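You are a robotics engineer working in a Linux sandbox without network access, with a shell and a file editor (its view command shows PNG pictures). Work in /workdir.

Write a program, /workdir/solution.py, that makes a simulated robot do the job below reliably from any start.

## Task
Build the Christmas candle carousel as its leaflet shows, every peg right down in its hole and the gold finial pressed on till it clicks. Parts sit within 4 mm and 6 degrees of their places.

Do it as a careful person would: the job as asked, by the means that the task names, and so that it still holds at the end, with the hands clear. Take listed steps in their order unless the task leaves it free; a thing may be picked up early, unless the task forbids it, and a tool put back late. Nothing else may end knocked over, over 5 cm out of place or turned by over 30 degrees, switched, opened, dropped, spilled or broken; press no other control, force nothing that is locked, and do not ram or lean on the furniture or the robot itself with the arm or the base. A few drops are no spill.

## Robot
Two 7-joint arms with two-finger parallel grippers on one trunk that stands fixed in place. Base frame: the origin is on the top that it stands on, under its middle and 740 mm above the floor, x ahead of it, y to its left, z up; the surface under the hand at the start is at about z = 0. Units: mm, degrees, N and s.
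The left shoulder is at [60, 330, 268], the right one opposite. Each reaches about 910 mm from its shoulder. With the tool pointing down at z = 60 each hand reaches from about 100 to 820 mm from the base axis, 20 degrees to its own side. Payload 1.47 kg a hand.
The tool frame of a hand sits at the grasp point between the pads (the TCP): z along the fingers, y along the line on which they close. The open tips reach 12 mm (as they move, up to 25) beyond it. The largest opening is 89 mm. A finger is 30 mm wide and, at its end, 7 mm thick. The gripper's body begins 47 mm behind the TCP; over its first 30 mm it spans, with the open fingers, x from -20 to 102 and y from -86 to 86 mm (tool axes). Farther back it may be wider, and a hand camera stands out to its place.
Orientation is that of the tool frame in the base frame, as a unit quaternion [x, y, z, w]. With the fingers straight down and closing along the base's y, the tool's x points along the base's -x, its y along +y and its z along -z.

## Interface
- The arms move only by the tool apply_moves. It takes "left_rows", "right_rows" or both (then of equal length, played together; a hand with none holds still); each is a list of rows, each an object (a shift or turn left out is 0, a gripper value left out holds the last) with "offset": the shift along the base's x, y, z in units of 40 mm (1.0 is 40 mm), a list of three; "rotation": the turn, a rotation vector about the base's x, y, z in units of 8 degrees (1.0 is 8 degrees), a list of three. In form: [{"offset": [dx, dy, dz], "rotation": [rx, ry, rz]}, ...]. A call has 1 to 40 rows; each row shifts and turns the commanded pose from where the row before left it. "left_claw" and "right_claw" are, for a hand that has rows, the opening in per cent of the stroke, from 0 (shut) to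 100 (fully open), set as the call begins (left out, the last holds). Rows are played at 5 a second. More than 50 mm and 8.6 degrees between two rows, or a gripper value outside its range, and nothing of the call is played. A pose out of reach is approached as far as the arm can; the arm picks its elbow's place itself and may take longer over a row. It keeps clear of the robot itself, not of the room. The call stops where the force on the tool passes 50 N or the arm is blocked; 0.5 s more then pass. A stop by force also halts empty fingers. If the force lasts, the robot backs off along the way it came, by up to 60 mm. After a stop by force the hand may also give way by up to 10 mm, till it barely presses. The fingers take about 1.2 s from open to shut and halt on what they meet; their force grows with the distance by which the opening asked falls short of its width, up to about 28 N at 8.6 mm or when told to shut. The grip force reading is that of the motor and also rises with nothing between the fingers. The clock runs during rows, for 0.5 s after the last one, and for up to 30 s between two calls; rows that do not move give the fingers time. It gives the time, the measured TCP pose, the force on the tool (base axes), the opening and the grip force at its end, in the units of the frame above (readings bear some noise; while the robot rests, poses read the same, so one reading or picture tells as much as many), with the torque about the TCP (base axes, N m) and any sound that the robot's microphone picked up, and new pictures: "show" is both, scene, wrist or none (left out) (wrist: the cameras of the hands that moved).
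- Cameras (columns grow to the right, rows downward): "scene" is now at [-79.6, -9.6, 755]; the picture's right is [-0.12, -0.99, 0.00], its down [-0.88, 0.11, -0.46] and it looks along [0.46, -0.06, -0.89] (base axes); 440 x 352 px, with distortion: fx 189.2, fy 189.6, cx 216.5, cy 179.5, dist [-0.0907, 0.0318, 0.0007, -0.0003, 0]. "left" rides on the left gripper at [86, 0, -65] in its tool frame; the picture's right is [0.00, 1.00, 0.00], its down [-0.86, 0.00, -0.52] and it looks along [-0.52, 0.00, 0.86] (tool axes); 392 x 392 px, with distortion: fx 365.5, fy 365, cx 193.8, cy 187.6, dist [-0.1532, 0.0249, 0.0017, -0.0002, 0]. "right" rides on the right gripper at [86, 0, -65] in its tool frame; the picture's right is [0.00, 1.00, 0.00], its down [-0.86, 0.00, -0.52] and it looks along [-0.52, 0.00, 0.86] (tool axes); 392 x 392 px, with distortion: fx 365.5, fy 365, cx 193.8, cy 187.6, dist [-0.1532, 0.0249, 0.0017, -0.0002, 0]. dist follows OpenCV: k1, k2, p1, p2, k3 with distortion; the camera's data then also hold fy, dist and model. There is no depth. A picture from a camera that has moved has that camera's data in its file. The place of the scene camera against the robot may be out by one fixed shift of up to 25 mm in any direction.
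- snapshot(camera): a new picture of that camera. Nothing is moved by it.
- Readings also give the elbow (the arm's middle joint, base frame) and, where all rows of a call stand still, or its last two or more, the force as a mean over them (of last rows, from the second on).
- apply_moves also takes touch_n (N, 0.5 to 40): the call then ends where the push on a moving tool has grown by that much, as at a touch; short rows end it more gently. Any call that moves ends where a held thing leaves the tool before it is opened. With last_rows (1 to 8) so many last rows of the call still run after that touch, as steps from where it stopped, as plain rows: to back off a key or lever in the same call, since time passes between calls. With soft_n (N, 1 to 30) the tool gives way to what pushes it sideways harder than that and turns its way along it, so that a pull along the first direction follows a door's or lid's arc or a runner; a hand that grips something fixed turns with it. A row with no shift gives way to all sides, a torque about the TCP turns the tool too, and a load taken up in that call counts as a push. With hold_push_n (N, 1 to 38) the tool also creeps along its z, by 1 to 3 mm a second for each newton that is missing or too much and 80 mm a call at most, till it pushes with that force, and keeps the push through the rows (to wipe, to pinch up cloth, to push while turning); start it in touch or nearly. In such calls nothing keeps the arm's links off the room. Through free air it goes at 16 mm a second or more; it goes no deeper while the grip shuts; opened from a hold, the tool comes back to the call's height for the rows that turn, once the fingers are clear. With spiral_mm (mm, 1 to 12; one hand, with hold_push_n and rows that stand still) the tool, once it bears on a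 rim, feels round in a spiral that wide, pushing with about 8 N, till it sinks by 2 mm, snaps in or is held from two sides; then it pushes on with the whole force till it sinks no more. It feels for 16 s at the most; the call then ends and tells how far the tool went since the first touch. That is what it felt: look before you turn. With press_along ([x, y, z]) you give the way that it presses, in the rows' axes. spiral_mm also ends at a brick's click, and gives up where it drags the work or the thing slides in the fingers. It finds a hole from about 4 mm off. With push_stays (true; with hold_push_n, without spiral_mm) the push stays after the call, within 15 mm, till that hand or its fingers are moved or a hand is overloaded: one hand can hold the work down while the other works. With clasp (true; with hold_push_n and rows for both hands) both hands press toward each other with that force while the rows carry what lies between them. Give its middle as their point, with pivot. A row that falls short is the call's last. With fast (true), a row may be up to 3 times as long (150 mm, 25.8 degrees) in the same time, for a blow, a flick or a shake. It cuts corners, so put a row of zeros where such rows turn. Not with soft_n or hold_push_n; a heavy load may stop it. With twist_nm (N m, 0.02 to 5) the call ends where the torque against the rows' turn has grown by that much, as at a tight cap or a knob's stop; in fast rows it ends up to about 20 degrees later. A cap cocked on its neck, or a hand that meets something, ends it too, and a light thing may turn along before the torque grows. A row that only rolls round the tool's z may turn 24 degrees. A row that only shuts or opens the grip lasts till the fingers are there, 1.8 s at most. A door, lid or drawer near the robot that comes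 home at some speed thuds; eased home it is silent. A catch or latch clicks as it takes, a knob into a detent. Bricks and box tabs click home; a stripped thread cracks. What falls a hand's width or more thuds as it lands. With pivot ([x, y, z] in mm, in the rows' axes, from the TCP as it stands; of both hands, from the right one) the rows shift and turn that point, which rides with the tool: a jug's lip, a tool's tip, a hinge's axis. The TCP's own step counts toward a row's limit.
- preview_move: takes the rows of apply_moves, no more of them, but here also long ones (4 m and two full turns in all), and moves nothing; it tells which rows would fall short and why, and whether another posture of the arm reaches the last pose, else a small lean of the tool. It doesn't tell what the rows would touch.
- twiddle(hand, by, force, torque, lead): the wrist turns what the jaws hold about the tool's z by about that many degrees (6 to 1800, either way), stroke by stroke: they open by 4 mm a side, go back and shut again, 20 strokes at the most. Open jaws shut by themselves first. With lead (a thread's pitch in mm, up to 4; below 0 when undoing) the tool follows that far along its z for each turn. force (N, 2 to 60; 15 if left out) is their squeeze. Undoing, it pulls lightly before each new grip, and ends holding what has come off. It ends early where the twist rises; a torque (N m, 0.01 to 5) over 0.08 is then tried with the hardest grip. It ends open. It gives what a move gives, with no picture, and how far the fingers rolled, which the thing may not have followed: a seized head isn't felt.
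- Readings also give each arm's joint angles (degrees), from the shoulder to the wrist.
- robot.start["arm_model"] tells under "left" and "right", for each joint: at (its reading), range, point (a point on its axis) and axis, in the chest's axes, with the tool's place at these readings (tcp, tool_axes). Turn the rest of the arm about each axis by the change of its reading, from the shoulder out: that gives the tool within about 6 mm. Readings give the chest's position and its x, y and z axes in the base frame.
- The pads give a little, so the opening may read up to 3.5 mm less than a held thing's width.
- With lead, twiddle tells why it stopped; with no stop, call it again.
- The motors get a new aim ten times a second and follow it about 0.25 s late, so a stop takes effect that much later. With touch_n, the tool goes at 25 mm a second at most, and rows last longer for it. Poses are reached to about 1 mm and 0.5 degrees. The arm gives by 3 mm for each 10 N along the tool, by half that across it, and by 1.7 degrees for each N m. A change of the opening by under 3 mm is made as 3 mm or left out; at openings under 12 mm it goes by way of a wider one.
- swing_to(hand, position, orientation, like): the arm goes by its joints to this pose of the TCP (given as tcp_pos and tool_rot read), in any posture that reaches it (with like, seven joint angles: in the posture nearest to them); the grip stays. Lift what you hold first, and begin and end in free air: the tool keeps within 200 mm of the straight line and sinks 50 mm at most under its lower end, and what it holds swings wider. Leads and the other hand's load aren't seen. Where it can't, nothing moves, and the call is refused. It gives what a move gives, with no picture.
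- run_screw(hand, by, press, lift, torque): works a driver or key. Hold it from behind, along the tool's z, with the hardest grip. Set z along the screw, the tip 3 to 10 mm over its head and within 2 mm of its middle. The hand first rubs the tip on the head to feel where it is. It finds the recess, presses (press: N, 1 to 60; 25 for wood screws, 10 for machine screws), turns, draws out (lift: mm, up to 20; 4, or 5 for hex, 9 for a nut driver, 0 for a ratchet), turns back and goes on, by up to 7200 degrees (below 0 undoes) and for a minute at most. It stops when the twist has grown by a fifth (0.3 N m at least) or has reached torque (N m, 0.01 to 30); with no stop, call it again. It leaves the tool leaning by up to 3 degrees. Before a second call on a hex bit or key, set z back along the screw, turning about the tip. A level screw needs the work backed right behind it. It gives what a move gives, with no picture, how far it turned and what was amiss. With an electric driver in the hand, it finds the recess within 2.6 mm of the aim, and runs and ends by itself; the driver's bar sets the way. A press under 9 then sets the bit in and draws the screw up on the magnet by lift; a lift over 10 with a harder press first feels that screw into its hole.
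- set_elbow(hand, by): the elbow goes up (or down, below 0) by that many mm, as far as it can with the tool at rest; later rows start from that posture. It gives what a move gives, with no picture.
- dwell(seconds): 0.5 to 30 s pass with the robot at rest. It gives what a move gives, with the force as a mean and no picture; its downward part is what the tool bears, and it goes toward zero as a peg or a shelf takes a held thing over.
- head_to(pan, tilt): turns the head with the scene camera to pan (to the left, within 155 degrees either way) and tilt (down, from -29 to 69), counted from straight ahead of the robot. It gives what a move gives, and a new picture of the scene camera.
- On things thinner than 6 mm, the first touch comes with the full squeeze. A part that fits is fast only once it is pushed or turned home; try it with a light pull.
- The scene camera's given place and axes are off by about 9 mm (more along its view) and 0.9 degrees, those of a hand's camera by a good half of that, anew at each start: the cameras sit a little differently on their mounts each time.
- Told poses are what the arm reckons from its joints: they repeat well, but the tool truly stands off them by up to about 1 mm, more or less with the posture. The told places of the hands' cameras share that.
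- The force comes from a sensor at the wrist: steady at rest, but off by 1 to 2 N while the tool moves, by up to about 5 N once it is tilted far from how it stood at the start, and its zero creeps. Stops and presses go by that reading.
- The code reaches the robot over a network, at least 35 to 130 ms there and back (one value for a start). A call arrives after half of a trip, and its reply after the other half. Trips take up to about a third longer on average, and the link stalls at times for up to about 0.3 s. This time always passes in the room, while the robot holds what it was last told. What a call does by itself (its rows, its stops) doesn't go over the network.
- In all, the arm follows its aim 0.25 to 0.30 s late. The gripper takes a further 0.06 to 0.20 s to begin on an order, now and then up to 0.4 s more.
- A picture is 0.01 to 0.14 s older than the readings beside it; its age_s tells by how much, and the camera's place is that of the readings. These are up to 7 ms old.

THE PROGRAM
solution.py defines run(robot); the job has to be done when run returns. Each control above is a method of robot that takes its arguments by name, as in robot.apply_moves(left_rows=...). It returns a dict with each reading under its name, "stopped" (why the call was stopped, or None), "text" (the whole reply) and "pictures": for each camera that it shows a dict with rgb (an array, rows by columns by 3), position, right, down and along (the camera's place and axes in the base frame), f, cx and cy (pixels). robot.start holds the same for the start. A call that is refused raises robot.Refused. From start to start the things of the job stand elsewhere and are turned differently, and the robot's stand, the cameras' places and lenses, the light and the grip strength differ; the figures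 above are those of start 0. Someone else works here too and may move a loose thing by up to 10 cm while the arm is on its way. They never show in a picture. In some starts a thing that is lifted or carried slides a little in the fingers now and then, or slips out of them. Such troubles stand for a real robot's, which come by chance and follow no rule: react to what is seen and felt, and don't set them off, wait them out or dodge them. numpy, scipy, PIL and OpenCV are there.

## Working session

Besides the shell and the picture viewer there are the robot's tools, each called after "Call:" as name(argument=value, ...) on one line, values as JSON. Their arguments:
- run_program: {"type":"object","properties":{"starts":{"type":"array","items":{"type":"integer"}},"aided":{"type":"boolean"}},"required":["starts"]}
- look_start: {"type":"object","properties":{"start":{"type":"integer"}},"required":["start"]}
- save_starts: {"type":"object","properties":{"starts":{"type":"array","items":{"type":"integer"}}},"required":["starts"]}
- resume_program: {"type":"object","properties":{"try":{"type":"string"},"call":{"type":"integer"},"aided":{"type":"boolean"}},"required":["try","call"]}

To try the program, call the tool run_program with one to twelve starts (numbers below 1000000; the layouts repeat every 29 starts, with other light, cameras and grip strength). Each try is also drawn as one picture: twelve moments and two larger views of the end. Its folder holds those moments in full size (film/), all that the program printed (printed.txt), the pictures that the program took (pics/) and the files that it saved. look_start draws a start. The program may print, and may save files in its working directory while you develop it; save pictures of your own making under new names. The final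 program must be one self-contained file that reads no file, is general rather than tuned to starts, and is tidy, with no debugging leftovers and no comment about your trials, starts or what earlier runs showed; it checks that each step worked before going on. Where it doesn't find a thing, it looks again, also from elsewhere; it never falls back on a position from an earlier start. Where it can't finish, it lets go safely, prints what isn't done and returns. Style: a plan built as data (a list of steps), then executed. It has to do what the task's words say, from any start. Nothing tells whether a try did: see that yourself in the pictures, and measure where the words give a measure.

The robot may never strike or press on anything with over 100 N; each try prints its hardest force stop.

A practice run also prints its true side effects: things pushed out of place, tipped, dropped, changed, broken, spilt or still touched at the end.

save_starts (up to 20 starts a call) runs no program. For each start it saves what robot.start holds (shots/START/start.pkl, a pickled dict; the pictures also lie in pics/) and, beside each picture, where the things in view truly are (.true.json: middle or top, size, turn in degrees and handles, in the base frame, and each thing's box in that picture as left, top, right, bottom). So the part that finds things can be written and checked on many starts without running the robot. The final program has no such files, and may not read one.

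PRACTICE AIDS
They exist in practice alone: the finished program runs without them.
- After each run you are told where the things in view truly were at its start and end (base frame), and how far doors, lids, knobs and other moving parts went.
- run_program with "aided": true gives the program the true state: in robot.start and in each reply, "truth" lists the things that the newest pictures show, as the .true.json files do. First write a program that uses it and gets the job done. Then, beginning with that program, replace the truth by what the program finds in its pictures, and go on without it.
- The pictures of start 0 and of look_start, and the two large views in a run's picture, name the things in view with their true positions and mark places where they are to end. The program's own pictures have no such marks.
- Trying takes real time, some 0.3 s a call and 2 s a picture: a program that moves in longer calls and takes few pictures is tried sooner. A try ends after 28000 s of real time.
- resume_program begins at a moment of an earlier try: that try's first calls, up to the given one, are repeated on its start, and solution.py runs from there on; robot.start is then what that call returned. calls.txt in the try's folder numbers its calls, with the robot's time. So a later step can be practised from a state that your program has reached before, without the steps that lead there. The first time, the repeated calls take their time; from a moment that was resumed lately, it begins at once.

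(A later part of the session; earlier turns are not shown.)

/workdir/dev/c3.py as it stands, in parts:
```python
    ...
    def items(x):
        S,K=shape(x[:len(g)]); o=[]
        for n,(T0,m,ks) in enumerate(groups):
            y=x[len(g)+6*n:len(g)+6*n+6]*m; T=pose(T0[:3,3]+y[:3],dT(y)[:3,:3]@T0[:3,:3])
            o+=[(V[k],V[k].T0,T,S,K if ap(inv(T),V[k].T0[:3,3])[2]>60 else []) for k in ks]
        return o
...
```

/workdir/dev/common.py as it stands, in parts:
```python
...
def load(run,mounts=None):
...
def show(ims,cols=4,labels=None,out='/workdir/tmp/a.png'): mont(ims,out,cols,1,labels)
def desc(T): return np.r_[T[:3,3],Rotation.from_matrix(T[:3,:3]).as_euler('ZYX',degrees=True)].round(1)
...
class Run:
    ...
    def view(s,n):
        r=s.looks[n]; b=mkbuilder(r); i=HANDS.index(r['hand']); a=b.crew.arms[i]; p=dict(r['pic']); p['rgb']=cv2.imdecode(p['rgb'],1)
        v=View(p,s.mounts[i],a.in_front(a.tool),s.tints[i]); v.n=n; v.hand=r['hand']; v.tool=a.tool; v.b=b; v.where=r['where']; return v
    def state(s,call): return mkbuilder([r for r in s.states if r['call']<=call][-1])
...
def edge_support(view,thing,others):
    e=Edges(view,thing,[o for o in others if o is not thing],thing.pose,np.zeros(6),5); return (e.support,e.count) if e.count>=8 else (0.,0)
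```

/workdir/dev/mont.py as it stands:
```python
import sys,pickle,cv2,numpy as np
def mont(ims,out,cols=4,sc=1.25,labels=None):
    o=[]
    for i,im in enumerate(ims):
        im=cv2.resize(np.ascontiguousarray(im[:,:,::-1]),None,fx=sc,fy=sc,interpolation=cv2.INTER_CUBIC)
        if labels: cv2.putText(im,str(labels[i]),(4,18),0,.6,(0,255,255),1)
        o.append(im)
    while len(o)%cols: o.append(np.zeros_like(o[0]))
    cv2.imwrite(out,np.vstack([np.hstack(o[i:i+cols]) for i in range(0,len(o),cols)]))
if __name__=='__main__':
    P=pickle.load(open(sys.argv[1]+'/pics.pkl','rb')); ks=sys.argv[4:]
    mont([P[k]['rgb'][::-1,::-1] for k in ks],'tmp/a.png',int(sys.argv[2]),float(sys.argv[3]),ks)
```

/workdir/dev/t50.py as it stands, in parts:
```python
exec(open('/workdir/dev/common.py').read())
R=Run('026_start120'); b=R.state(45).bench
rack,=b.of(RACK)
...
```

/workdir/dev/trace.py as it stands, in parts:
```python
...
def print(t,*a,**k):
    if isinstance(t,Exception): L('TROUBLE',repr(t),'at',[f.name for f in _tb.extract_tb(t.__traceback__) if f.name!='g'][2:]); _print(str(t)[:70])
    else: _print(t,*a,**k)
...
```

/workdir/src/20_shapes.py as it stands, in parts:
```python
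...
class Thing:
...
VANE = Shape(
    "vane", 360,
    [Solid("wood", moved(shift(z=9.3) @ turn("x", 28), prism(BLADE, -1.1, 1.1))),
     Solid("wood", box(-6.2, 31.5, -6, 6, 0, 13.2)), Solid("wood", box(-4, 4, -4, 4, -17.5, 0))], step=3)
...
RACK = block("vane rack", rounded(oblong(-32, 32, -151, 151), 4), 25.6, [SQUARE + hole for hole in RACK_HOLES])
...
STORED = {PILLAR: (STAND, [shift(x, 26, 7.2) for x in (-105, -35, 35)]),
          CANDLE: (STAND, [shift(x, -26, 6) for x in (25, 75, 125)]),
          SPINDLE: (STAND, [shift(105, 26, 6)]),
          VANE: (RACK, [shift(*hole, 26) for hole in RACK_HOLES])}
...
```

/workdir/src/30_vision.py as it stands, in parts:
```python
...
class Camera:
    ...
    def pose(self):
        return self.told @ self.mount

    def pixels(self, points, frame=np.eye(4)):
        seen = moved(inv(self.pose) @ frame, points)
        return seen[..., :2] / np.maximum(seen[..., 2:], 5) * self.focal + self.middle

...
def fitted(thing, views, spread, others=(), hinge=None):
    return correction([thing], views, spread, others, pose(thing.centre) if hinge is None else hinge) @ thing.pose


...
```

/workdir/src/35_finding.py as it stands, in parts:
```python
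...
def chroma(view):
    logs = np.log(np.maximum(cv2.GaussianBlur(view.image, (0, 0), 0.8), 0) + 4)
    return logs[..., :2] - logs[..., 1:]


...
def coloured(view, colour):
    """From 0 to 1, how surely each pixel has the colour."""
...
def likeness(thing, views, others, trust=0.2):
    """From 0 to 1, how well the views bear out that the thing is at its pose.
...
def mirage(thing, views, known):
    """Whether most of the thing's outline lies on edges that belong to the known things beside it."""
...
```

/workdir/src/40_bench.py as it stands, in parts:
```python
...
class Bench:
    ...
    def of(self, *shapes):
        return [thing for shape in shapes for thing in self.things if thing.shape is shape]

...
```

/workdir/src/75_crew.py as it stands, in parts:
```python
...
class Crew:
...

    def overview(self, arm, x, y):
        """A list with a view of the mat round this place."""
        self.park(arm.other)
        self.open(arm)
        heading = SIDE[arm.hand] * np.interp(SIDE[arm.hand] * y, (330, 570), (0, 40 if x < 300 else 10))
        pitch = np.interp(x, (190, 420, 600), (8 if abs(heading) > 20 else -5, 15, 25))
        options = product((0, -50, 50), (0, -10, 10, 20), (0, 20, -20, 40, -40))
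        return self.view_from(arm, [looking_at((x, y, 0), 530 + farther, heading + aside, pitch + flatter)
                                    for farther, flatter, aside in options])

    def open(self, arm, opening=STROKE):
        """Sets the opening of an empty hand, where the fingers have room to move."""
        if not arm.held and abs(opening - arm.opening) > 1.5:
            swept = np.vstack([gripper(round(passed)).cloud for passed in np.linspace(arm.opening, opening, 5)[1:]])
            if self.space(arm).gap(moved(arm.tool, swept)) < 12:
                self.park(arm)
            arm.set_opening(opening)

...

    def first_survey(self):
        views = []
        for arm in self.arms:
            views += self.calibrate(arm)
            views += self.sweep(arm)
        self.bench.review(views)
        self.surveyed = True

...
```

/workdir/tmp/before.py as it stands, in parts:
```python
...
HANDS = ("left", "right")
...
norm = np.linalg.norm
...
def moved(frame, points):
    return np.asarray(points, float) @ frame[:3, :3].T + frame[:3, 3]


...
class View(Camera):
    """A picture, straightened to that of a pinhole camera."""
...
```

View /workdir/tmp/a.png

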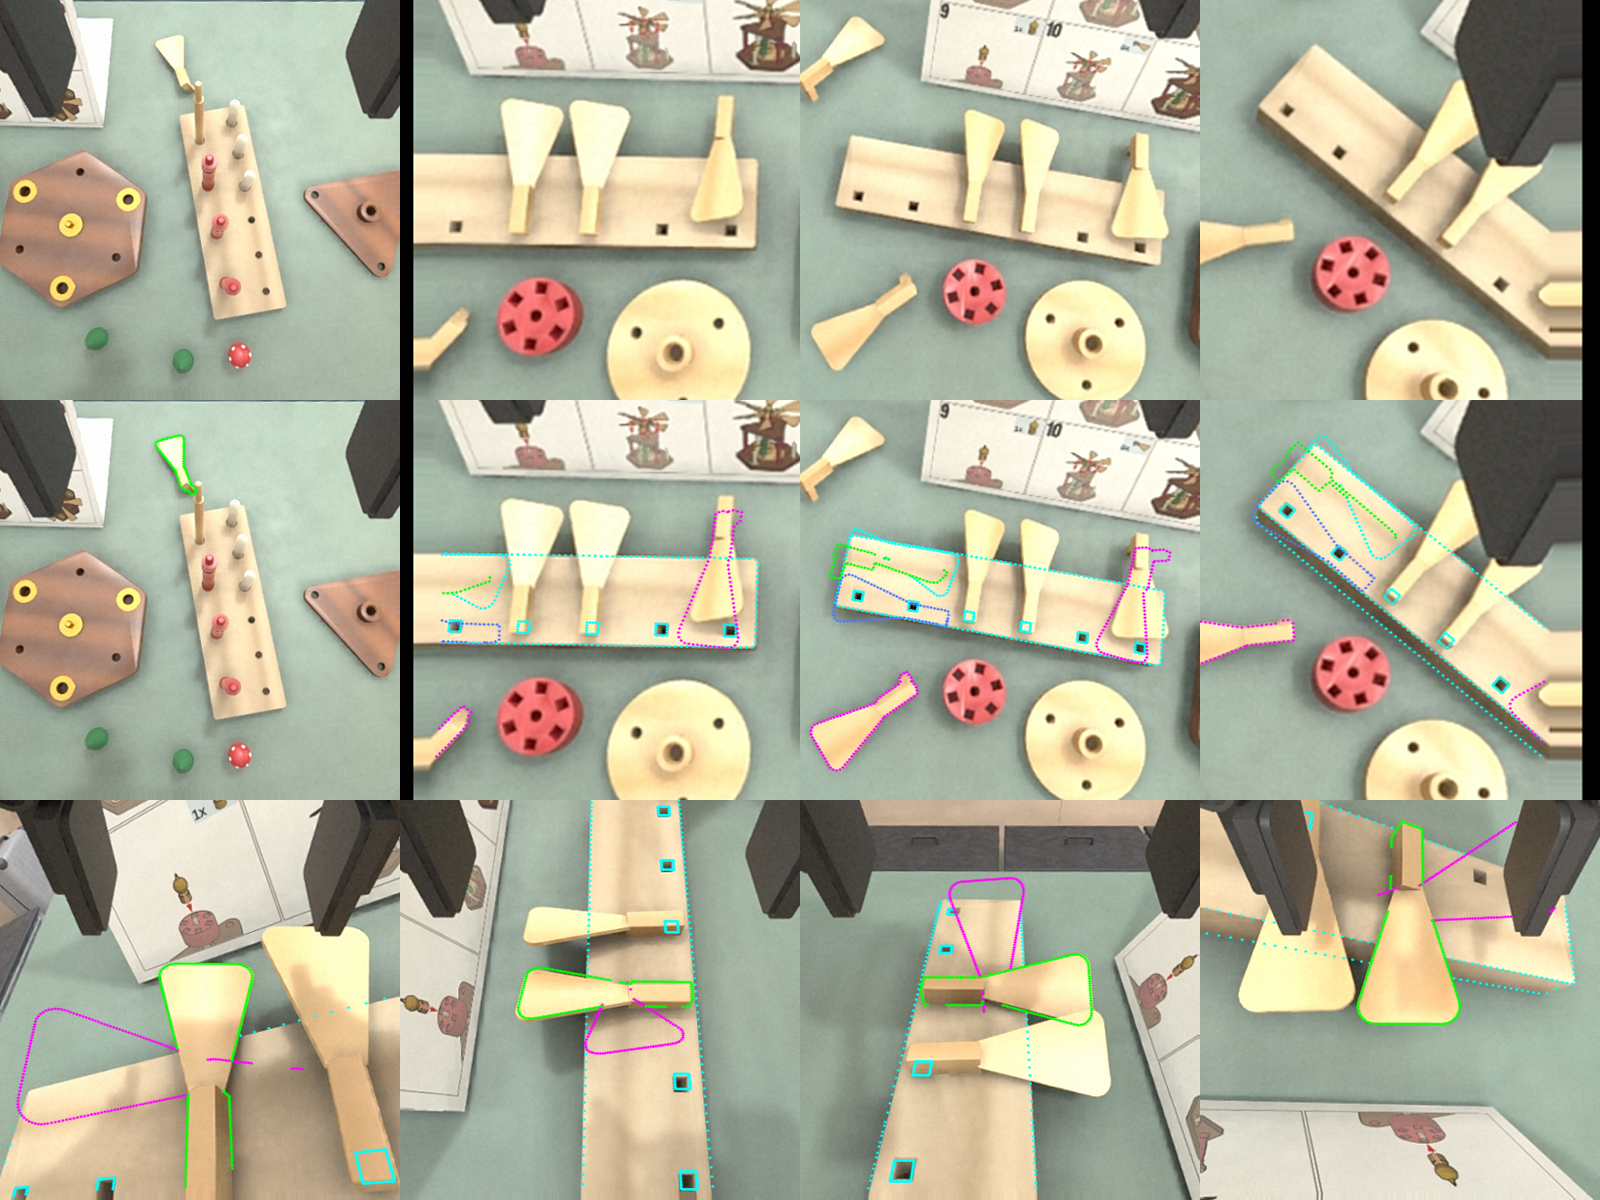

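```bash
cd /workdir && cat > dev/t51.py <<'E'
exec(open('/workdir/dev/common.py').read())
R=Run('026_start120'); b=R.state(45).bench
rack,=b.of(RACK)
ns=[i for i,r in R.looks.items() if 'first_survey' in r['where'] and 'overview' in r['where']]
views=[R.view(i) for i in ns]
known=[t for t in b.things if t.shape is not VANE]
print('tints',R.tints)
for h in STORED[VANE][1]:
    t=Thing(VANE,rack.pose@h,rack)
    t.pose=fitted(t,views,(1.5,1.5,.3,1,1,3),known,t.pose)
    print(desc(t.pose),round(likeness(t,views,known),2),round(likeness(t,views,known,.7),2),mirage(t,views,known),[(v.n,round(likeness(t,[v],known),2),round(edge_support(v,t,known)[0],2)) for v in views if edge_support(v,t,known)[1]])
v=R.view(8)
t=Thing(VANE,rack.pose@STORED[VANE][1][2])
for p in [(10,0,13),(50,0,8),(80,0,8),(80,10,12)]:
    for v in (R.view(6),R.view(8)):
        u=np.int32(v.pixels(moved(t.pose,np.array(p,float))).round()); print(p,v.image[u[1],u[0]],(chroma(v)-v.tint)[u[1],u[0]])
ims=[]
for n in (6,8,9,177):
    v=R.view(n); ims+=[np.uint8(v.image.clip(0,255)),np.uint8(np.dstack([coloured(v,'wood'),coloured(v,'pine'),coloured(v,'white')])*255)]
show(ims,4)
print(VANE.solids[0].colour,[s.colour for s in VANE.solids])
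E
python3 dev/t51.py; cat src/30_vision.py | sed -n 1,140p
```

```text
tints [array([-0.11,  0.12], dtype=float32), array([-0.15,  0.11], dtype=float32)]
[362.1 342.6  26.6  -0.3   0.    0.1] 0.11 0.22 False [(6, np.float32(0.1), np.float64(0.29)), (8, np.float32(0.08), np.float64(0.3)), (10, np.float64(0.12), np.float64(0.19)), (15, np.float64(0.14), np.float64(0.23))]
[361.8 398.   26.7  -3.4  -0.2   0.3] 0.06 0.14 False [(6, np.float32(0.07), np.float64(0.18)), (8, np.float64(0.05), np.float64(0.21)), (9, np.float32(0.14), np.float64(0.18)), (10, np.float64(0.05), np.float64(0.17)), (15, np.float64(0.02), np.float64(0.15))]
[360.6 453.2  26.7  -0.6  -0.6  -0.3] 0.31 0.66 False [(6, np.float64(0.18), np.float64(0.91)), (8, np.float64(0.17), np.float64(0.84)), (9, np.float64(0.22), np.float64(0.79)), (10, np.float64(0.88), np.float64(0.88))]
[361.1 507.4  26.7  -0.6  -0.4   0.2] 0.24 0.68 False [(6, np.float64(0.18), np.float64(0.88)), (8, np.float64(0.33), np.float64(0.9)), (9, np.float64(0.19), np.float64(0.91))]
[363.3 558.4  26.8  -4.7  -1.2   0.3] 0.05 0.15 False [(6, np.float32(0.05), np.float64(0.18)), (8, np.float64(0.05), np.float64(0.22)), (9, np.float32(0.07), np.float64(0.2))]
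[363.5 617.   26.8   4.7  -0.7  -0.3] 0.06 0.2 False [(8, np.float64(0.06), np.float64(0.27)), (9, np.float64(0.06), np.float64(0.26))]
(10, 0, 13) [254.14 241.1  161.8 ] [0.17 0.27]
(10, 0, 13) [254.3  254.01 188.65] [0.12 0.17]
(50, 0, 8) [254.44 253.73 219.82] [0.12 0.03]
(50, 0, 8) [251.69 251.41 197.1 ] [0.11 0.12]
(80, 0, 8) [252.27 252.58 214.59] [0.12 0.04]
(80, 0, 8) [254.4  255.17 199.05] [0.11 0.13]
(80, 10, 12) [254.97 254.83 207.21] [0.12 0.09]
(80, 10, 12) [255.03 255.25 176.22] [0.11 0.24]
wood ['wood', 'wood', 'wood']


# ---------------------------------------------------------------- pictures

OPPONENT = np.array([(0.3, 0.3, 0.3), (1.0, -1.0, 0.0), (0.0, 0.7, -0.7)], np.float32)


class Camera:
    """A pinhole camera at a told pose. The mount corrects that pose; the things in front ride with the hand."""

    def __init__(self, told, mount=np.eye(4), in_front=(), focal=365.0, size=(392, 392)):
        self.told, self.mount, self.in_front = told, mount, list(in_front)
        self.focal, self.size, self.middle = focal, np.array(size), np.array(size) / 2
        self.valid = np.pad(np.ones(self.size[::-1] - 2, bool), 1)

    @property
    def pose(self):
        return self.told @ self.mount

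    def pixels(self, points, frame=np.eye(4)):
        seen = moved(inv(self.pose) @ frame, points)
        return seen[..., :2] / np.maximum(seen[..., 2:], 5) * self.focal + self.middle

    def point_at(self, pixels, heights):
        """Where the sight lines through pixels come to these heights."""
        camera = self.pose
        rays = (pixels - self.middle) / self.focal @ camera[:3, :2].T + camera[:3, 2]
        return camera[:3, 3] + rays * ((heights - camera[2, 3]) / np.minimum(rays[..., 2], -0.05))[..., None]

    def scale_at(self, point):
        """Pixels for each mm."""
        return self.focal / max(moved(inv(self.pose), point)[2], 40)

    def shows(self, points, things):
        """Which points lie in the picture and are hidden by none of the things."""
        camera = self.pose
        column, row = np.clip(self.pixels(points).round().astype(int), 0, self.size - 1).T
        shown = self.valid[row, column] & ((points - camera[:3, 3]) @ camera[:3, 2] > 30)
        rays = unit(points - camera[:3, 3])
        for thing in [*things, *self.in_front]:
            towards = thing.centre - camera[:3, 3]
            near = np.flatnonzero(shown & (towards @ towards - (rays @ towards) ** 2 < thing.shape.radius ** 2))
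            if len(near):
                inside = inv(thing.pose)
                eye, ends = moved(inside, camera[:3, 3]), moved(inside, points[near])
                for solid in thing.shape.solids:
                    shown[near[solid.crossed(eye, ends)]] = False
        return shown

    def silhouettes(self, shape, frame):
        """For each solid, which of its points make its outline, and their pixels."""
        found = []
        for flat in np.split(self.pixels(shape.points, frame), shape.splits):
            corners = cv2.convexHull(flat.astype(np.float32), returnPoints=False)[:, 0]
            found.append((corners, flat[corners]))
        return found


class View(Camera):
    """A picture, straightened to that of a pinhole camera."""

    def __init__(self, picture, mount, in_front=(), tint=None):
        rgb = np.asarray(picture["rgb"], np.float32)
        axes = Rotation.from_matrix(np.array([picture[key] for key in ("right", "down", "along")]).T).as_matrix()
        super().__init__(pose(picture["position"], axes), mount, in_front, picture["f"], np.add(rgb.shape[1::-1], 48))
        lens = np.array([(self.focal, 0, picture["cx"]), (0, picture.get("fy", self.focal), picture["cy"]), (0, 0, 1)])
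        pinhole = np.array([(self.focal, 0, self.middle[0]), (0, self.focal, self.middle[1]), (0, 0, 1)])
        columns, rows = cv2.initUndistortRectifyMap(
            lens, np.array(picture.get("dist", np.zeros(5)), float), None, pinhole, self.size, cv2.CV_32FC1)
        self.image = cv2.remap(rgb, columns, rows, cv2.INTER_CUBIC, borderMode=cv2.BORDER_REPLICATE)
        self.valid &= (columns > 3) & (columns < rgb.shape[1] - 4) & (rows > 3) & (rows < rgb.shape[0] - 4)
        self.tint, self.colours = mat_tint(self) if tint is None else tint, {}


def sampled(image, pixels):
    pixels = np.float32(pixels)
    return cv2.remap(image, pixels[..., 0], pixels[..., 1], cv2.INTER_LINEAR, borderMode=cv2.BORDER_REPLICATE)


def outward(loop):
    """The outward normals of a closed line's sides."""
    sides = np.roll(loop, -1, axis=0) - loop
    normals = unit(sides[:, ::-1] * (1, -1))
    return normals * np.sign((normals * (loop - loop.mean(0))).sum())


def along_loop(view, frame, loop, spacing):
    """Points of a closed line at even steps in the picture, and its outward normals there."""
    flat = view.pixels(loop, frame)
    lengths = norm(np.roll(flat, -1, axis=0) - flat, axis=1) + 1e-9
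    starts = np.r_[0, np.cumsum(lengths)]
    count = int(np.clip(starts[-1] / spacing, 8, 160))
    at = (np.arange(count) + 0.5) * starts[-1] / count
    side = np.searchsorted(starts, at) - 1
    share = ((at - starts[side]) / lengths[side])[:, None]
    return moved(frame, loop[side] * (1 - share) + np.roll(loop, -1, axis=0)[side] * share), outward(flat)[side]


def outline(view, shape, frame, others):
    """Where the picture should show edges of the thing: points in space and normals in the picture."""
    points, normals = [], []
    eye = moved(inv(frame), view.pose[:3, 3])
    for mark in shape.marks:
        if (eye[2] - mark.level) * mark.facing > 0.2 * norm(eye):
            at, away = along_loop(view, frame, prism(mark.flat, mark.level), 1.5 if mark.hole else 3.0)
            points.append(at)
            normals.append(-away if mark.hole else away)
    marked = cKDTree(view.pixels(np.vstack(points))) if points else None
    silhouettes = view.silhouettes(shape, frame)
    sides = [(outward(flat), flat) for _, flat in silhouettes]
    for solid, (corners, _) in zip(shape.solids, silhouettes):
        at, away = along_loop(view, frame, solid.points[corners], 2.5)
        flat = view.pixels(at)
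        keep = marked.query(flat)[0] > 4 if marked else np.ones(len(at), bool)
        for neighbour, (facing, corner) in zip(shape.solids, sides):
            if neighbour is not solid and neighbour.colour == solid.colour:
                keep &= ((flat + away) @ facing.T - (facing * corner).sum(1)).max(1) > 0.5
        points.append(at[keep])
        normals.append(away[keep])
    points, normals = np.vstack(points), np.vstack(normals)
    keep = view.shows(points, [Thing(shape, frame), *others])
    return points[keep], normals[keep]


class Trace:
    """A thing's outline in a camera, and by how many pixels it moves as the thing moves about the hinge."""

    def __init__(self, camera, thing, others, hinge):
        points, self.normals = outline(camera, thing.shape, thing.pose, others)
        seen = moved(inv(camera.pose), points)
        pull = np.c_[self.normals, -(self.normals * seen[:, :2]).sum(1) / seen[:, 2]] * camera.focal / seen[:, 2:]
        pull = pull @ camera.pose[:3, :3].T @ hinge[:3, :3]
        self.pixels, self.count = camera.pixels(points), len(points)
        self.slope = np.c_[pull, np.radians(np.cross(moved(inv(hinge), points), pull)), np.ones(self.count)]
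        self.slack = 0.7 + 0.25 * camera.focal / seen[:, 2]
        self.weight = 60 / max(self.count, 60)

    @property
    def information(self):
        return (self.slope.T * self.weight / self.slack ** 2) @ self.slope
```

View /workdir/tmp/a.png

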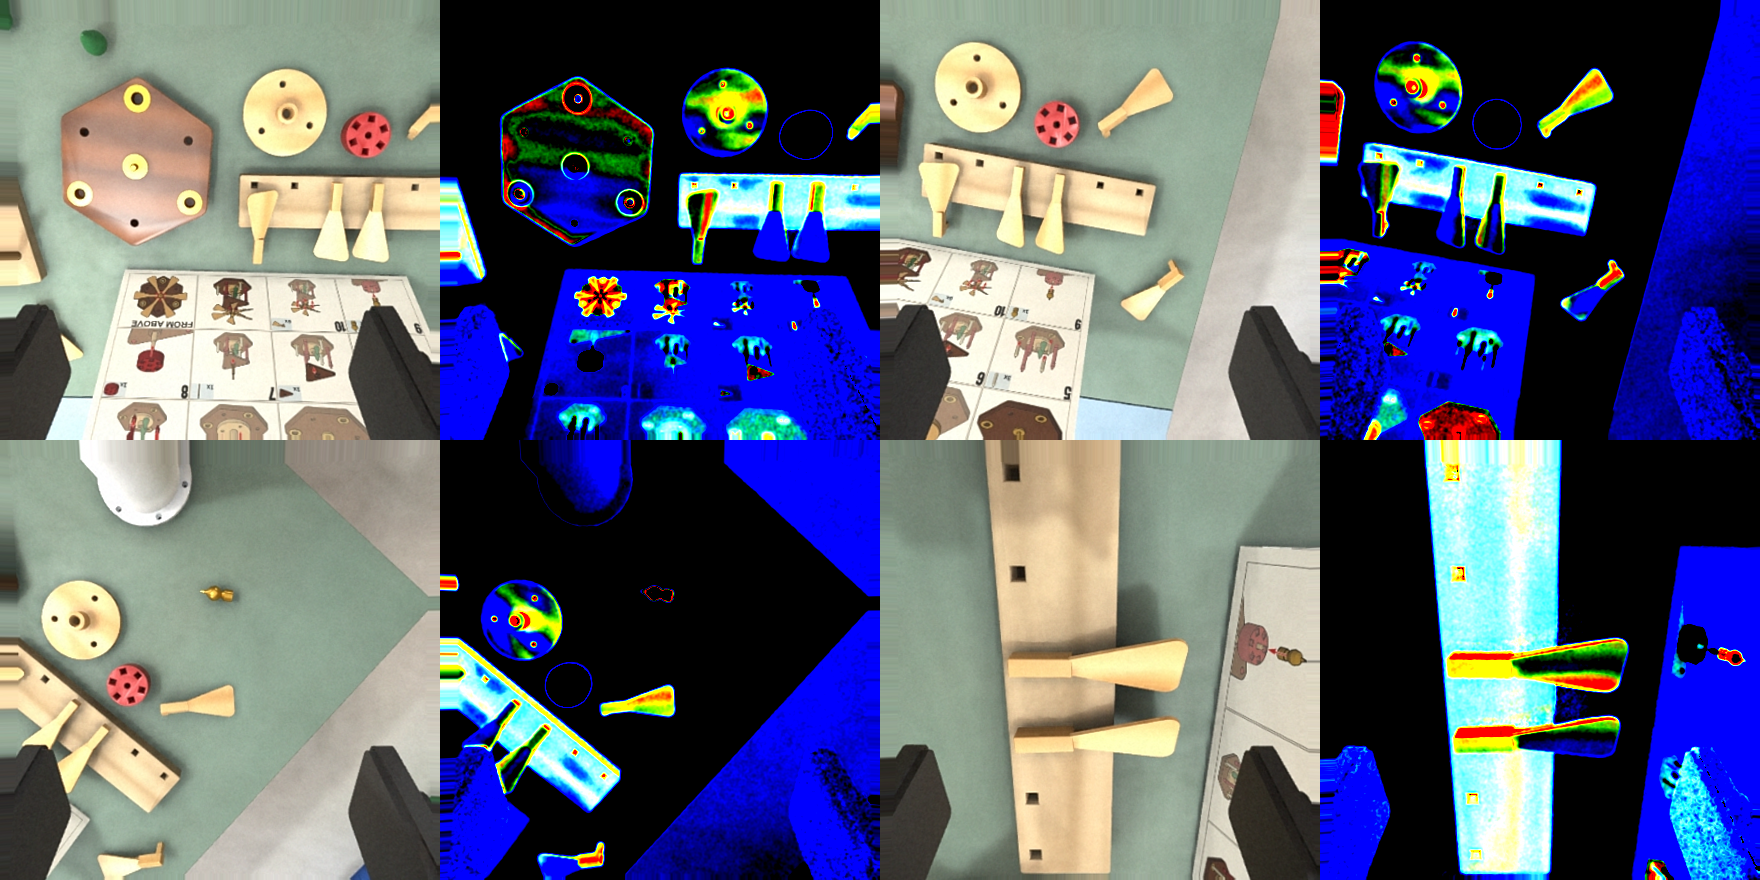

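```bash
cd /workdir && ls shots; ls runs | tr '\n' ' '; df -h . | tail -1; sed -n 140,267p src/30_vision.py
```

```text
0
1
10
11
12
13
14
15
16
17
18
19
2
3
4
5
6
7
8
9
003_start0 004_start0 005_start0 006_start0 007_start0 008_start0 008_start15 008_start6 008_start9 009_start0 010_start0 011_start1 011_start2 011_start3 011_start4 012_start3 013_start1 013_start2 013_start3 013_start4 014_start0 014_start1 014_start2 014_start3 014_start4 014_start5 015_start1 016_start2 016_start4 016_start5 016_start6 016_start7 016_start8 017_start10 017_start11 017_start12 017_start13 017_start14 017_start15 017_start16 017_start17 017_start18 017_start19 017_start6 017_start9 018_start15 019_start17 020_start0 020_start1 020_start10 020_start14 020_start15 020_start16 020_start18 020_start2 020_start3 020_start6 020_start7 020_start8 021_start10 021_start14 021_start15 021_start18 021_start33 021_start34 021_start38 021_start40 021_start41 021_start6 021_start7 021_start8 022_start29 022_start30 022_start31 022_start32 022_start35 022_start40 022_start42 022_start45 022_start46 022_start48 023_start58 023_start59 023_start60 023_start61 023_start63 023_start64 023_start67 023_start69 023_start71 023_start72 023_start73 023_start74 024_start59 024_start61 024_start62 024_start64 024_start65 024_start66 024_start68 024_start71 024_start73 024_start74 025_start100 025_start101 025_start75 025_start76 025_start77 025_start87 025_start89 025_start92 025_start96 025_start98 026_start116 026_start117 026_start118 026_start119 026_start120 026_start121 026_start122 026_start123 026_start124 026_start125 /dev/vda        252G  8.7G   73G  11% /
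        return (self.slope.T * self.weight / self.slack ** 2) @ self.slope


def doubt(traces):
    """The variance that a fit to all these traces would leave in the place and the lean of their thing."""
    variance = np.diag(inv(np.diag([0.1] * 6 + [10]) + sum(trace.information for trace in traces)))
    return variance @ (1, 1, 0.5, 0.1, 0.1, 0, 0)


class Edges(Trace):
    """The edges that a picture has across the outline, as far out as the thing's spread may carry it."""

    def __init__(self, view, thing, others, hinge, spread, least):
        super().__init__(view, thing, others, hinge)
        if self.count < 8:
            return
        self.reach = np.ceil(np.clip(2.2 * norm(self.slope[:, :6] * spread, axis=1).max(), least, 60))
        steps = np.arange(-self.reach - 1, self.reach + 1.1, 0.5)
        across = self.pixels[:, None] + self.normals[:, None] * steps[:, None]
        tangents = (self.normals[:, ::-1] * (1, -1))[:, None]
        before, middle, after = (sampled(view.image, across + k * tangents) @ OPPONENT.T for k in (-1, 0, 1))
        mean = (before + middle + after) / 3
        step, sideways = norm(mean[:, 4:] - mean[:, :-4], axis=2), norm((after - before)[:, 2:-2], axis=2)
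        peak = np.pad((step[:, 1:-1] > step[:, :-2]) & (step[:, 1:-1] >= step[:, 2:]), ((0, 0), (1, 1)))
        self.merit = peak * step ** 2 / (step ** 2 + sideways ** 2 + 5.0 ** 2)
        lower, higher = np.roll(step, 1, axis=1), np.roll(step, -1, axis=1)
        self.offset = steps[2:-2] + peak * 0.25 * (lower - higher) / np.minimum(lower - 2 * step + higher, -1e-6)

    def votes(self, changes, blur):
        """How much edge the outline would lie on after each of these small changes of the pose."""
        width = 2 * blur
        spread = cv2.GaussianBlur(np.float32(self.merit), (int(3 * width) * 2 + 1, 1), width) * 2.5 * width
        index = np.clip(np.round(2 * (changes @ self.slope[:, :6].T + self.reach)), 0, 4 * self.reach).astype(int)
        return np.minimum(spread, 1)[np.arange(self.count), index].sum(1) * self.weight

    def nearest(self, change, width):
        """For each point, the likeliest edge's offset and how well it agrees."""
        miss = (self.offset - (self.slope @ change)[:, None]) / (width * self.slack[:, None])
        agreement = self.merit * np.exp(-0.5 * miss ** 2)
        best = np.arange(self.count), agreement.argmax(1)
        return self.offset[best], agreement[best]

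    @property
    def support(self):
        """The share of the outline that lies on edges, give or take a pixel's slip."""
        offset, agreement = self.nearest(np.zeros(7), 1.5)
        weighted = self.slope[:, :3].T * agreement * self.weight
        slip = np.linalg.solve(weighted @ self.slope[:, :3] + 2 * np.eye(3), weighted @ offset)
        return self.nearest(np.r_[slip, np.zeros(4)], 1.0)[1].mean()


def correction(things, views, spread, others, hinge):
    """The common motion that lays the outlines of the things best on the pictures' edges.

    The spread tells how far they may shift along and turn about the axes of the hinge.
    """
    others = [other for other in others if other not in things]
    spread, total, result = np.array(spread, float), np.zeros(7), np.eye(4)
    stiffness = np.diag(1 / np.r_[spread, 0.3] ** 2)
    for share, width in ((1.0, 2.0), (0.0, 1.5), (0.0, 1.0)):
        pivot = hinge @ shift(*total[:3])
        group = [Thing(thing.shape, result @ thing.pose) for thing in things]
        seen = [Edges(view, one, others + [rest for rest in group if rest is not one], pivot, share * spread, 4 * width)
                for view in views for one in group]
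        seen = [edges for edges in seen if edges.count >= 8]
        if not seen:
            break
        change = np.r_[likeliest(seen, spread) if share else np.zeros(6), total[6]]
        total[6] = 0
        for _ in range(4):
            left, right = stiffness.copy(), -stiffness @ total
            for edges in seen:
                offset, agreement = edges.nearest(change, width)
                weighted = edges.slope.T * agreement * edges.weight / edges.slack ** 2
                left, right = left + weighted @ edges.slope, right + weighted @ offset
            change = np.linalg.solve(left, right)
        total += change
        result = pivot @ motion(change) @ inv(pivot) @ result
    return result


def likeliest(seen, spread):
    """The change within the spread that gathers the most votes, by sampling ever nearer to the best ones."""
    best, chance = np.zeros((1, 6)), np.random.default_rng(0)
    for scatter in (1.0, 0.4, 0.2):
        tries = np.vstack([best, chance.choice(best, 400) + chance.normal(size=(400, 6)) * spread * scatter])
        votes = sum(edges.votes(tries, max(1.0, edges.reach * scatter / 10)) for edges in seen)
        best = tries[np.argsort(0.3 * ((tries / spread) ** 2).sum(1) - votes)[:8]]
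    return best[0]


def fitted(thing, views, spread, others=(), hinge=None):
    return correction([thing], views, spread, others, pose(thing.centre) if hinge is None else hinge) @ thing.pose


def nearest_twin(shape, frame, reference):
    """Of the poses in which the shape looks the same, the one that is turned most like the reference."""
    relative = inv(frame) @ reference
    spin = bearing((relative[0, 0] + relative[1, 1], relative[1, 0] - relative[0, 1]))
    return frame @ turn("z", spin - wrap(spin, shape.period) if shape.period else spin)


def sighting(thing, view):
    """Where one view by itself shows the thing, however its camera sits on the mount; or None."""
    for spread in (7, 11, 15):
        guess = Thing(thing.shape, fitted(thing, [view], (spread, spread, 7, 1, 1, 1)))
        guess.pose = fitted(guess, [view], (2, 2, 2, 1, 1, 1))
        if likeness(guess, [view], [], 0.7) > GOOD:
            return guess.pose
    return None


def mount_from(sightings):
    """The camera mount by which the views' sightings of the base agree, and what they still miss by."""
    marks, first = prism(np.vstack([PILLAR_HOLES, CANDLE_CUPS, [(0, 0)]]), 26), next(iter(sightings.values()))
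    places = {view: moved(nearest_twin(BASE, at, first), marks) for view, at in sightings.items()}
    seen = [(view, view.pixels(points), view.shows(points, [])) for view, points in places.items()]
    level = shift(*first[:2, 3]) @ turn("z", bearing(first[:, 0]))
    prior = np.array([8, 8, 8, 1, 1, 1, 30, 30, 0.1, 0.1, 0.1, 10]) / 0.4

    def misses(unknown):
        mount, base = motion(unknown[:6]), nudged(level, unknown[6:])
        off = [(view.pixels(marks, view.pose @ inv(view.told @ mount) @ base) - pixels)[shown].ravel()
               for view, pixels, shown in seen]
        return np.concatenate(off + [unknown / prior])

    solved = least_squares(misses, np.zeros(12), loss="soft_l1")
    return motion(solved.x[:6]), np.median(np.abs(solved.fun))
```

Call:
save_starts(starts=[290,291,292,293,294,295,296,297,298,299,300,301,302,303,304,305,306,307,308,309])

```text
shots/290: start.pkl, pics/000_scene.true.json, pics/000_right.true.json, pics/000_left.true.json
shots/291: start.pkl, pics/000_scene.true.json, pics/000_right.true.json, pics/000_left.true.json
shots/292: start.pkl, pics/000_scene.true.json, pics/000_right.true.json, pics/000_left.true.json
shots/293: start.pkl, pics/000_scene.true.json, pics/000_right.true.json, pics/000_left.true.json
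shots/294: start.pkl, pics/000_scene.true.json, pics/000_right.true.json, pics/000_left.true.json
shots/295: start.pkl, pics/000_scene.true.json, pics/000_right.true.json, pics/000_left.true.json
shots/296: start.pkl, pics/000_scene.true.json, pics/000_right.true.json, pics/000_left.true.json
shots/297: start.pkl, pics/000_scene.true.json, pics/000_right.true.json, pics/000_left.true.json
shots/298: start.pkl, pics/000_scene.true.json, pics/000_right.true.json, pics/000_left.true.json
shots/299: start.pkl, pics/000_scene.true.json, pics/000_right.true.json, pics/000_left.true.json
shots/300: start.pkl, pics/000_scene.true.json, pics/000_right.true.json, pics/000_left.true.json
shots/301: start.pkl, pics/000_scene.true.json, pics/000_right.true.json, pics/000_left.true.json
shots/302: start.pkl, pics/000_scene.true.json, pics/000_right.true.json, pics/000_left.true.json
shots/303: start.pkl, pics/000_scene.true.json, pics/000_right.true.json, pics/000_left.true.json
shots/304: start.pkl, pics/000_scene.true.json, pics/000_right.true.json, pics/000_left.true.json
shots/305: start.pkl, pics/000_scene.true.json, pics/000_right.true.json, pics/000_left.true.json
shots/306: start.pkl, pics/000_scene.true.json, pics/000_right.true.json, pics/000_left.true.json
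shots/307: start.pkl, pics/000_scene.true.json, pics/000_right.true.json, pics/000_left.true.json
shots/308: start.pkl, pics/000_scene.true.json, pics/000_right.true.json, pics/000_left.true.json
shots/309: start.pkl, pics/000_scene.true.json, pics/000_right.true.json, pics/000_left.true.json
```

Call:
save_starts(starts=[319,320,321,322,323,324,325,326,327,328,329,330,331,332,333,334,335,336,337,338])

```text
shots/319: start.pkl, pics/000_scene.true.json, pics/000_right.true.json, pics/000_left.true.json
shots/320: start.pkl, pics/000_scene.true.json, pics/000_right.true.json, pics/000_left.true.json
shots/321: start.pkl, pics/000_scene.true.json, pics/000_right.true.json, pics/000_left.true.json
shots/322: start.pkl, pics/000_scene.true.json, pics/000_right.true.json, pics/000_left.true.json
shots/323: start.pkl, pics/000_scene.true.json, pics/000_right.true.json, pics/000_left.true.json
shots/324: start.pkl, pics/000_scene.true.json, pics/000_right.true.json, pics/000_left.true.json
shots/325: start.pkl, pics/000_scene.true.json, pics/000_right.true.json, pics/000_left.true.json
shots/326: start.pkl, pics/000_scene.true.json, pics/000_right.true.json, pics/000_left.true.json
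shots/327: start.pkl, pics/000_scene.true.json, pics/000_right.true.json, pics/000_left.true.json
shots/328: start.pkl, pics/000_scene.true.json, pics/000_right.true.json, pics/000_left.true.json
shots/329: start.pkl, pics/000_scene.true.json, pics/000_right.true.json, pics/000_left.true.json
shots/330: start.pkl, pics/000_scene.true.json, pics/000_right.true.json, pics/000_left.true.json
shots/331: start.pkl, pics/000_scene.true.json, pics/000_right.true.json, pics/000_left.true.json
shots/332: start.pkl, pics/000_scene.true.json, pics/000_right.true.json, pics/000_left.true.json
shots/333: start.pkl, pics/000_scene.true.json, pics/000_right.true.json, pics/000_left.true.json
shots/334: start.pkl, pics/000_scene.true.json, pics/000_right.true.json, pics/000_left.true.json
shots/335: start.pkl, pics/000_scene.true.json, pics/000_right.true.json, pics/000_left.true.json
shots/336: start.pkl, pics/000_scene.true.json, pics/000_right.true.json, pics/000_left.true.json
shots/337: start.pkl, pics/000_scene.true.json, pics/000_right.true.json, pics/000_left.true.json
shots/338: start.pkl, pics/000_scene.true.json, pics/000_right.true.json, pics/000_left.true.json
```

Call:
save_starts(starts=[348,349,350,351,352,353,354,355,356,357,358,359,360,361,362,363,364,365,366,367])

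```text
shots/348: start.pkl, pics/000_scene.true.json, pics/000_right.true.json, pics/000_left.true.json
shots/349: start.pkl, pics/000_scene.true.json, pics/000_right.true.json, pics/000_left.true.json
shots/350: start.pkl, pics/000_scene.true.json, pics/000_right.true.json, pics/000_left.true.json
shots/351: start.pkl, pics/000_scene.true.json, pics/000_right.true.json, pics/000_left.true.json
shots/352: start.pkl, pics/000_scene.true.json, pics/000_right.true.json, pics/000_left.true.json
shots/353: start.pkl, pics/000_scene.true.json, pics/000_right.true.json, pics/000_left.true.json
shots/354: start.pkl, pics/000_scene.true.json, pics/000_right.true.json, pics/000_left.true.json
shots/355: start.pkl, pics/000_scene.true.json, pics/000_right.true.json, pics/000_left.true.json
shots/356: start.pkl, pics/000_scene.true.json, pics/000_right.true.json, pics/000_left.true.json
shots/357: start.pkl, pics/000_scene.true.json, pics/000_right.true.json, pics/000_left.true.json
shots/358: start.pkl, pics/000_scene.true.json, pics/000_right.true.json, pics/000_left.true.json
shots/359: start.pkl, pics/000_scene.true.json, pics/000_right.true.json, pics/000_left.true.json
shots/360: start.pkl, pics/000_scene.true.json, pics/000_right.true.json, pics/000_left.true.json
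shots/361: start.pkl, pics/000_scene.true.json, pics/000_right.true.json, pics/000_left.true.json
shots/362: start.pkl, pics/000_scene.true.json, pics/000_right.true.json, pics/000_left.true.json
shots/363: start.pkl, pics/000_scene.true.json, pics/000_right.true.json, pics/000_left.true.json
shots/364: start.pkl, pics/000_scene.true.json, pics/000_right.true.json, pics/000_left.true.json
shots/365: start.pkl, pics/000_scene.true.json, pics/000_right.true.json, pics/000_left.true.json
shots/366: start.pkl, pics/000_scene.true.json, pics/000_right.true.json, pics/000_left.true.json
shots/367: start.pkl, pics/000_scene.true.json, pics/000_right.true.json, pics/000_left.true.json
```

Call:
save_starts(starts=[377,378,379,380,381,382,383,384,385,386,387,388,389,390,391,392,393,394,395,396])

```text
shots/377: start.pkl, pics/000_scene.true.json, pics/000_right.true.json, pics/000_left.true.json
shots/378: start.pkl, pics/000_scene.true.json, pics/000_right.true.json, pics/000_left.true.json
shots/379: start.pkl, pics/000_scene.true.json, pics/000_right.true.json, pics/000_left.true.json
shots/380: start.pkl, pics/000_scene.true.json, pics/000_right.true.json, pics/000_left.true.json
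shots/381: start.pkl, pics/000_scene.true.json, pics/000_right.true.json, pics/000_left.true.json
shots/382: start.pkl, pics/000_scene.true.json, pics/000_right.true.json, pics/000_left.true.json
shots/383: start.pkl, pics/000_scene.true.json, pics/000_right.true.json, pics/000_left.true.json
shots/384: start.pkl, pics/000_scene.true.json, pics/000_right.true.json, pics/000_left.true.json
shots/385: start.pkl, pics/000_scene.true.json, pics/000_right.true.json, pics/000_left.true.json
shots/386: start.pkl, pics/000_scene.true.json, pics/000_right.true.json, pics/000_left.true.json
shots/387: start.pkl, pics/000_scene.true.json, pics/000_right.true.json, pics/000_left.true.json
shots/388: start.pkl, pics/000_scene.true.json, pics/000_right.true.json, pics/000_left.true.json
shots/389: start.pkl, pics/000_scene.true.json, pics/000_right.true.json, pics/000_left.true.json
shots/390: start.pkl, pics/000_scene.true.json, pics/000_right.true.json, pics/000_left.true.json
shots/391: start.pkl, pics/000_scene.true.json, pics/000_right.true.json, pics/000_left.true.json
shots/392: start.pkl, pics/000_scene.true.json, pics/000_right.true.json, pics/000_left.true.json
shots/393: start.pkl, pics/000_scene.true.json, pics/000_right.true.json, pics/000_left.true.json
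shots/394: start.pkl, pics/000_scene.true.json, pics/000_right.true.json, pics/000_left.true.json
shots/395: start.pkl, pics/000_scene.true.json, pics/000_right.true.json, pics/000_left.true.json
shots/396: start.pkl, pics/000_scene.true.json, pics/000_right.true.json, pics/000_left.true.json
```

Call:
save_starts(starts=[406,407,408,409,410,411,412,413,414,415,416,417,418,419,420,421,422,423,424,425])

```text
shots/406: start.pkl, pics/000_scene.true.json, pics/000_right.true.json, pics/000_left.true.json
shots/407: start.pkl, pics/000_scene.true.json, pics/000_right.true.json, pics/000_left.true.json
shots/408: start.pkl, pics/000_scene.true.json, pics/000_right.true.json, pics/000_left.true.json
shots/409: start.pkl, pics/000_scene.true.json, pics/000_right.true.json, pics/000_left.true.json
shots/410: start.pkl, pics/000_scene.true.json, pics/000_right.true.json, pics/000_left.true.json
shots/411: start.pkl, pics/000_scene.true.json, pics/000_right.true.json, pics/000_left.true.json
shots/412: start.pkl, pics/000_scene.true.json, pics/000_right.true.json, pics/000_left.true.json
shots/413: start.pkl, pics/000_scene.true.json, pics/000_right.true.json, pics/000_left.true.json
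shots/414: start.pkl, pics/000_scene.true.json, pics/000_right.true.json, pics/000_left.true.json
shots/415: start.pkl, pics/000_scene.true.json, pics/000_right.true.json, pics/000_left.true.json
shots/416: start.pkl, pics/000_scene.true.json, pics/000_right.true.json, pics/000_left.true.json
shots/417: start.pkl, pics/000_scene.true.json, pics/000_right.true.json, pics/000_left.true.json
shots/418: start.pkl, pics/000_scene.true.json, pics/000_right.true.json, pics/000_left.true.json
shots/419: start.pkl, pics/000_scene.true.json, pics/000_right.true.json, pics/000_left.true.json
shots/420: start.pkl, pics/000_scene.true.json, pics/000_right.true.json, pics/000_left.true.json
shots/421: start.pkl, pics/000_scene.true.json, pics/000_right.true.json, pics/000_left.true.json
shots/422: start.pkl, pics/000_scene.true.json, pics/000_right.true.json, pics/000_left.true.json
shots/423: start.pkl, pics/000_scene.true.json, pics/000_right.true.json, pics/000_left.true.json
shots/424: start.pkl, pics/000_scene.true.json, pics/000_right.true.json, pics/000_left.true.json
shots/425: start.pkl, pics/000_scene.true.json, pics/000_right.true.json, pics/000_left.true.json
```

```bash
cd /workdir && cat > dev/t52.py <<'E'
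exec(open('/workdir/dev/common.py').read())
rows=[]
for s in sorted(map(int,os.listdir('shots'))):
    st=pickle.load(open(f'shots/{s}/start.pkl','rb'))
    for h in HANDS:
        p=st['pictures'][h]; v=View(p,np.eye(4)); rgb=np.asarray(p['rgb'])
        mat=(norm(chroma(v)-v.tint,axis=2)<.04)&v.valid
        g=np.float32(rgb[...,1]); noise=np.median(np.abs(g-cv2.GaussianBlur(g,(0,0),1.5)))
        gx=np.hypot(*np.gradient(cv2.GaussianBlur(g,(0,0),.5))); g2=np.hypot(*np.gradient(cv2.GaussianBlur(g,(0,0),2.5)))
        rows.append((s,h,*v.tint,np.median(v.image[mat][:,1]),(rgb.max(2)>250).mean(),noise,np.percentile(gx,99.5)/np.percentile(g2,99.5),mat.mean(),rgb))
A=np.array([r[2:9] for r in rows])
for k,n in enumerate('tintRG tintGB matG clip noise sharp matshare'.split()): print(n,np.percentile(A[:,k],[0,2,10,50,90,98,100]).round(3))
ims=[];lab=[]
for k,n in enumerate('tintRG tintGB matG clip noise sharp'.split()):
    o=np.argsort(A[:,k])
    for i in ([o[0],o[1]] if n not in('clip','noise') else [o[-4],o[-3]])+([o[-2],o[-1]] if n!='sharp' else [o[2],o[3]]): ims.append(cv2.resize(rows[i][-1],(280,280),interpolation=cv2.INTER_AREA)); lab.append(f'{rows[i][0]}{rows[i][1][0]} {n} {A[i,k]:.2f}')
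show(ims,6,lab)
E
python3 dev/t52.py
```

```text
tintRG [-0.31 -0.18 -0.15 -0.13 -0.09 -0.02 -0.01]
tintGB [0.01 0.03 0.08 0.11 0.14 0.16 0.24]
matG [ 57.43  84.08  92.29 112.5  131.99 152.38 232.46]
clip [0.   0.   0.   0.   0.   0.01 0.63]
noise [0.5  0.55 0.67 1.12 1.84 2.14 2.29]
sharp [1.9  2.02 2.14 2.51 2.92 3.17 3.3 ]
matshare [0.09 0.12 0.16 0.31 0.43 0.49 0.52]
```

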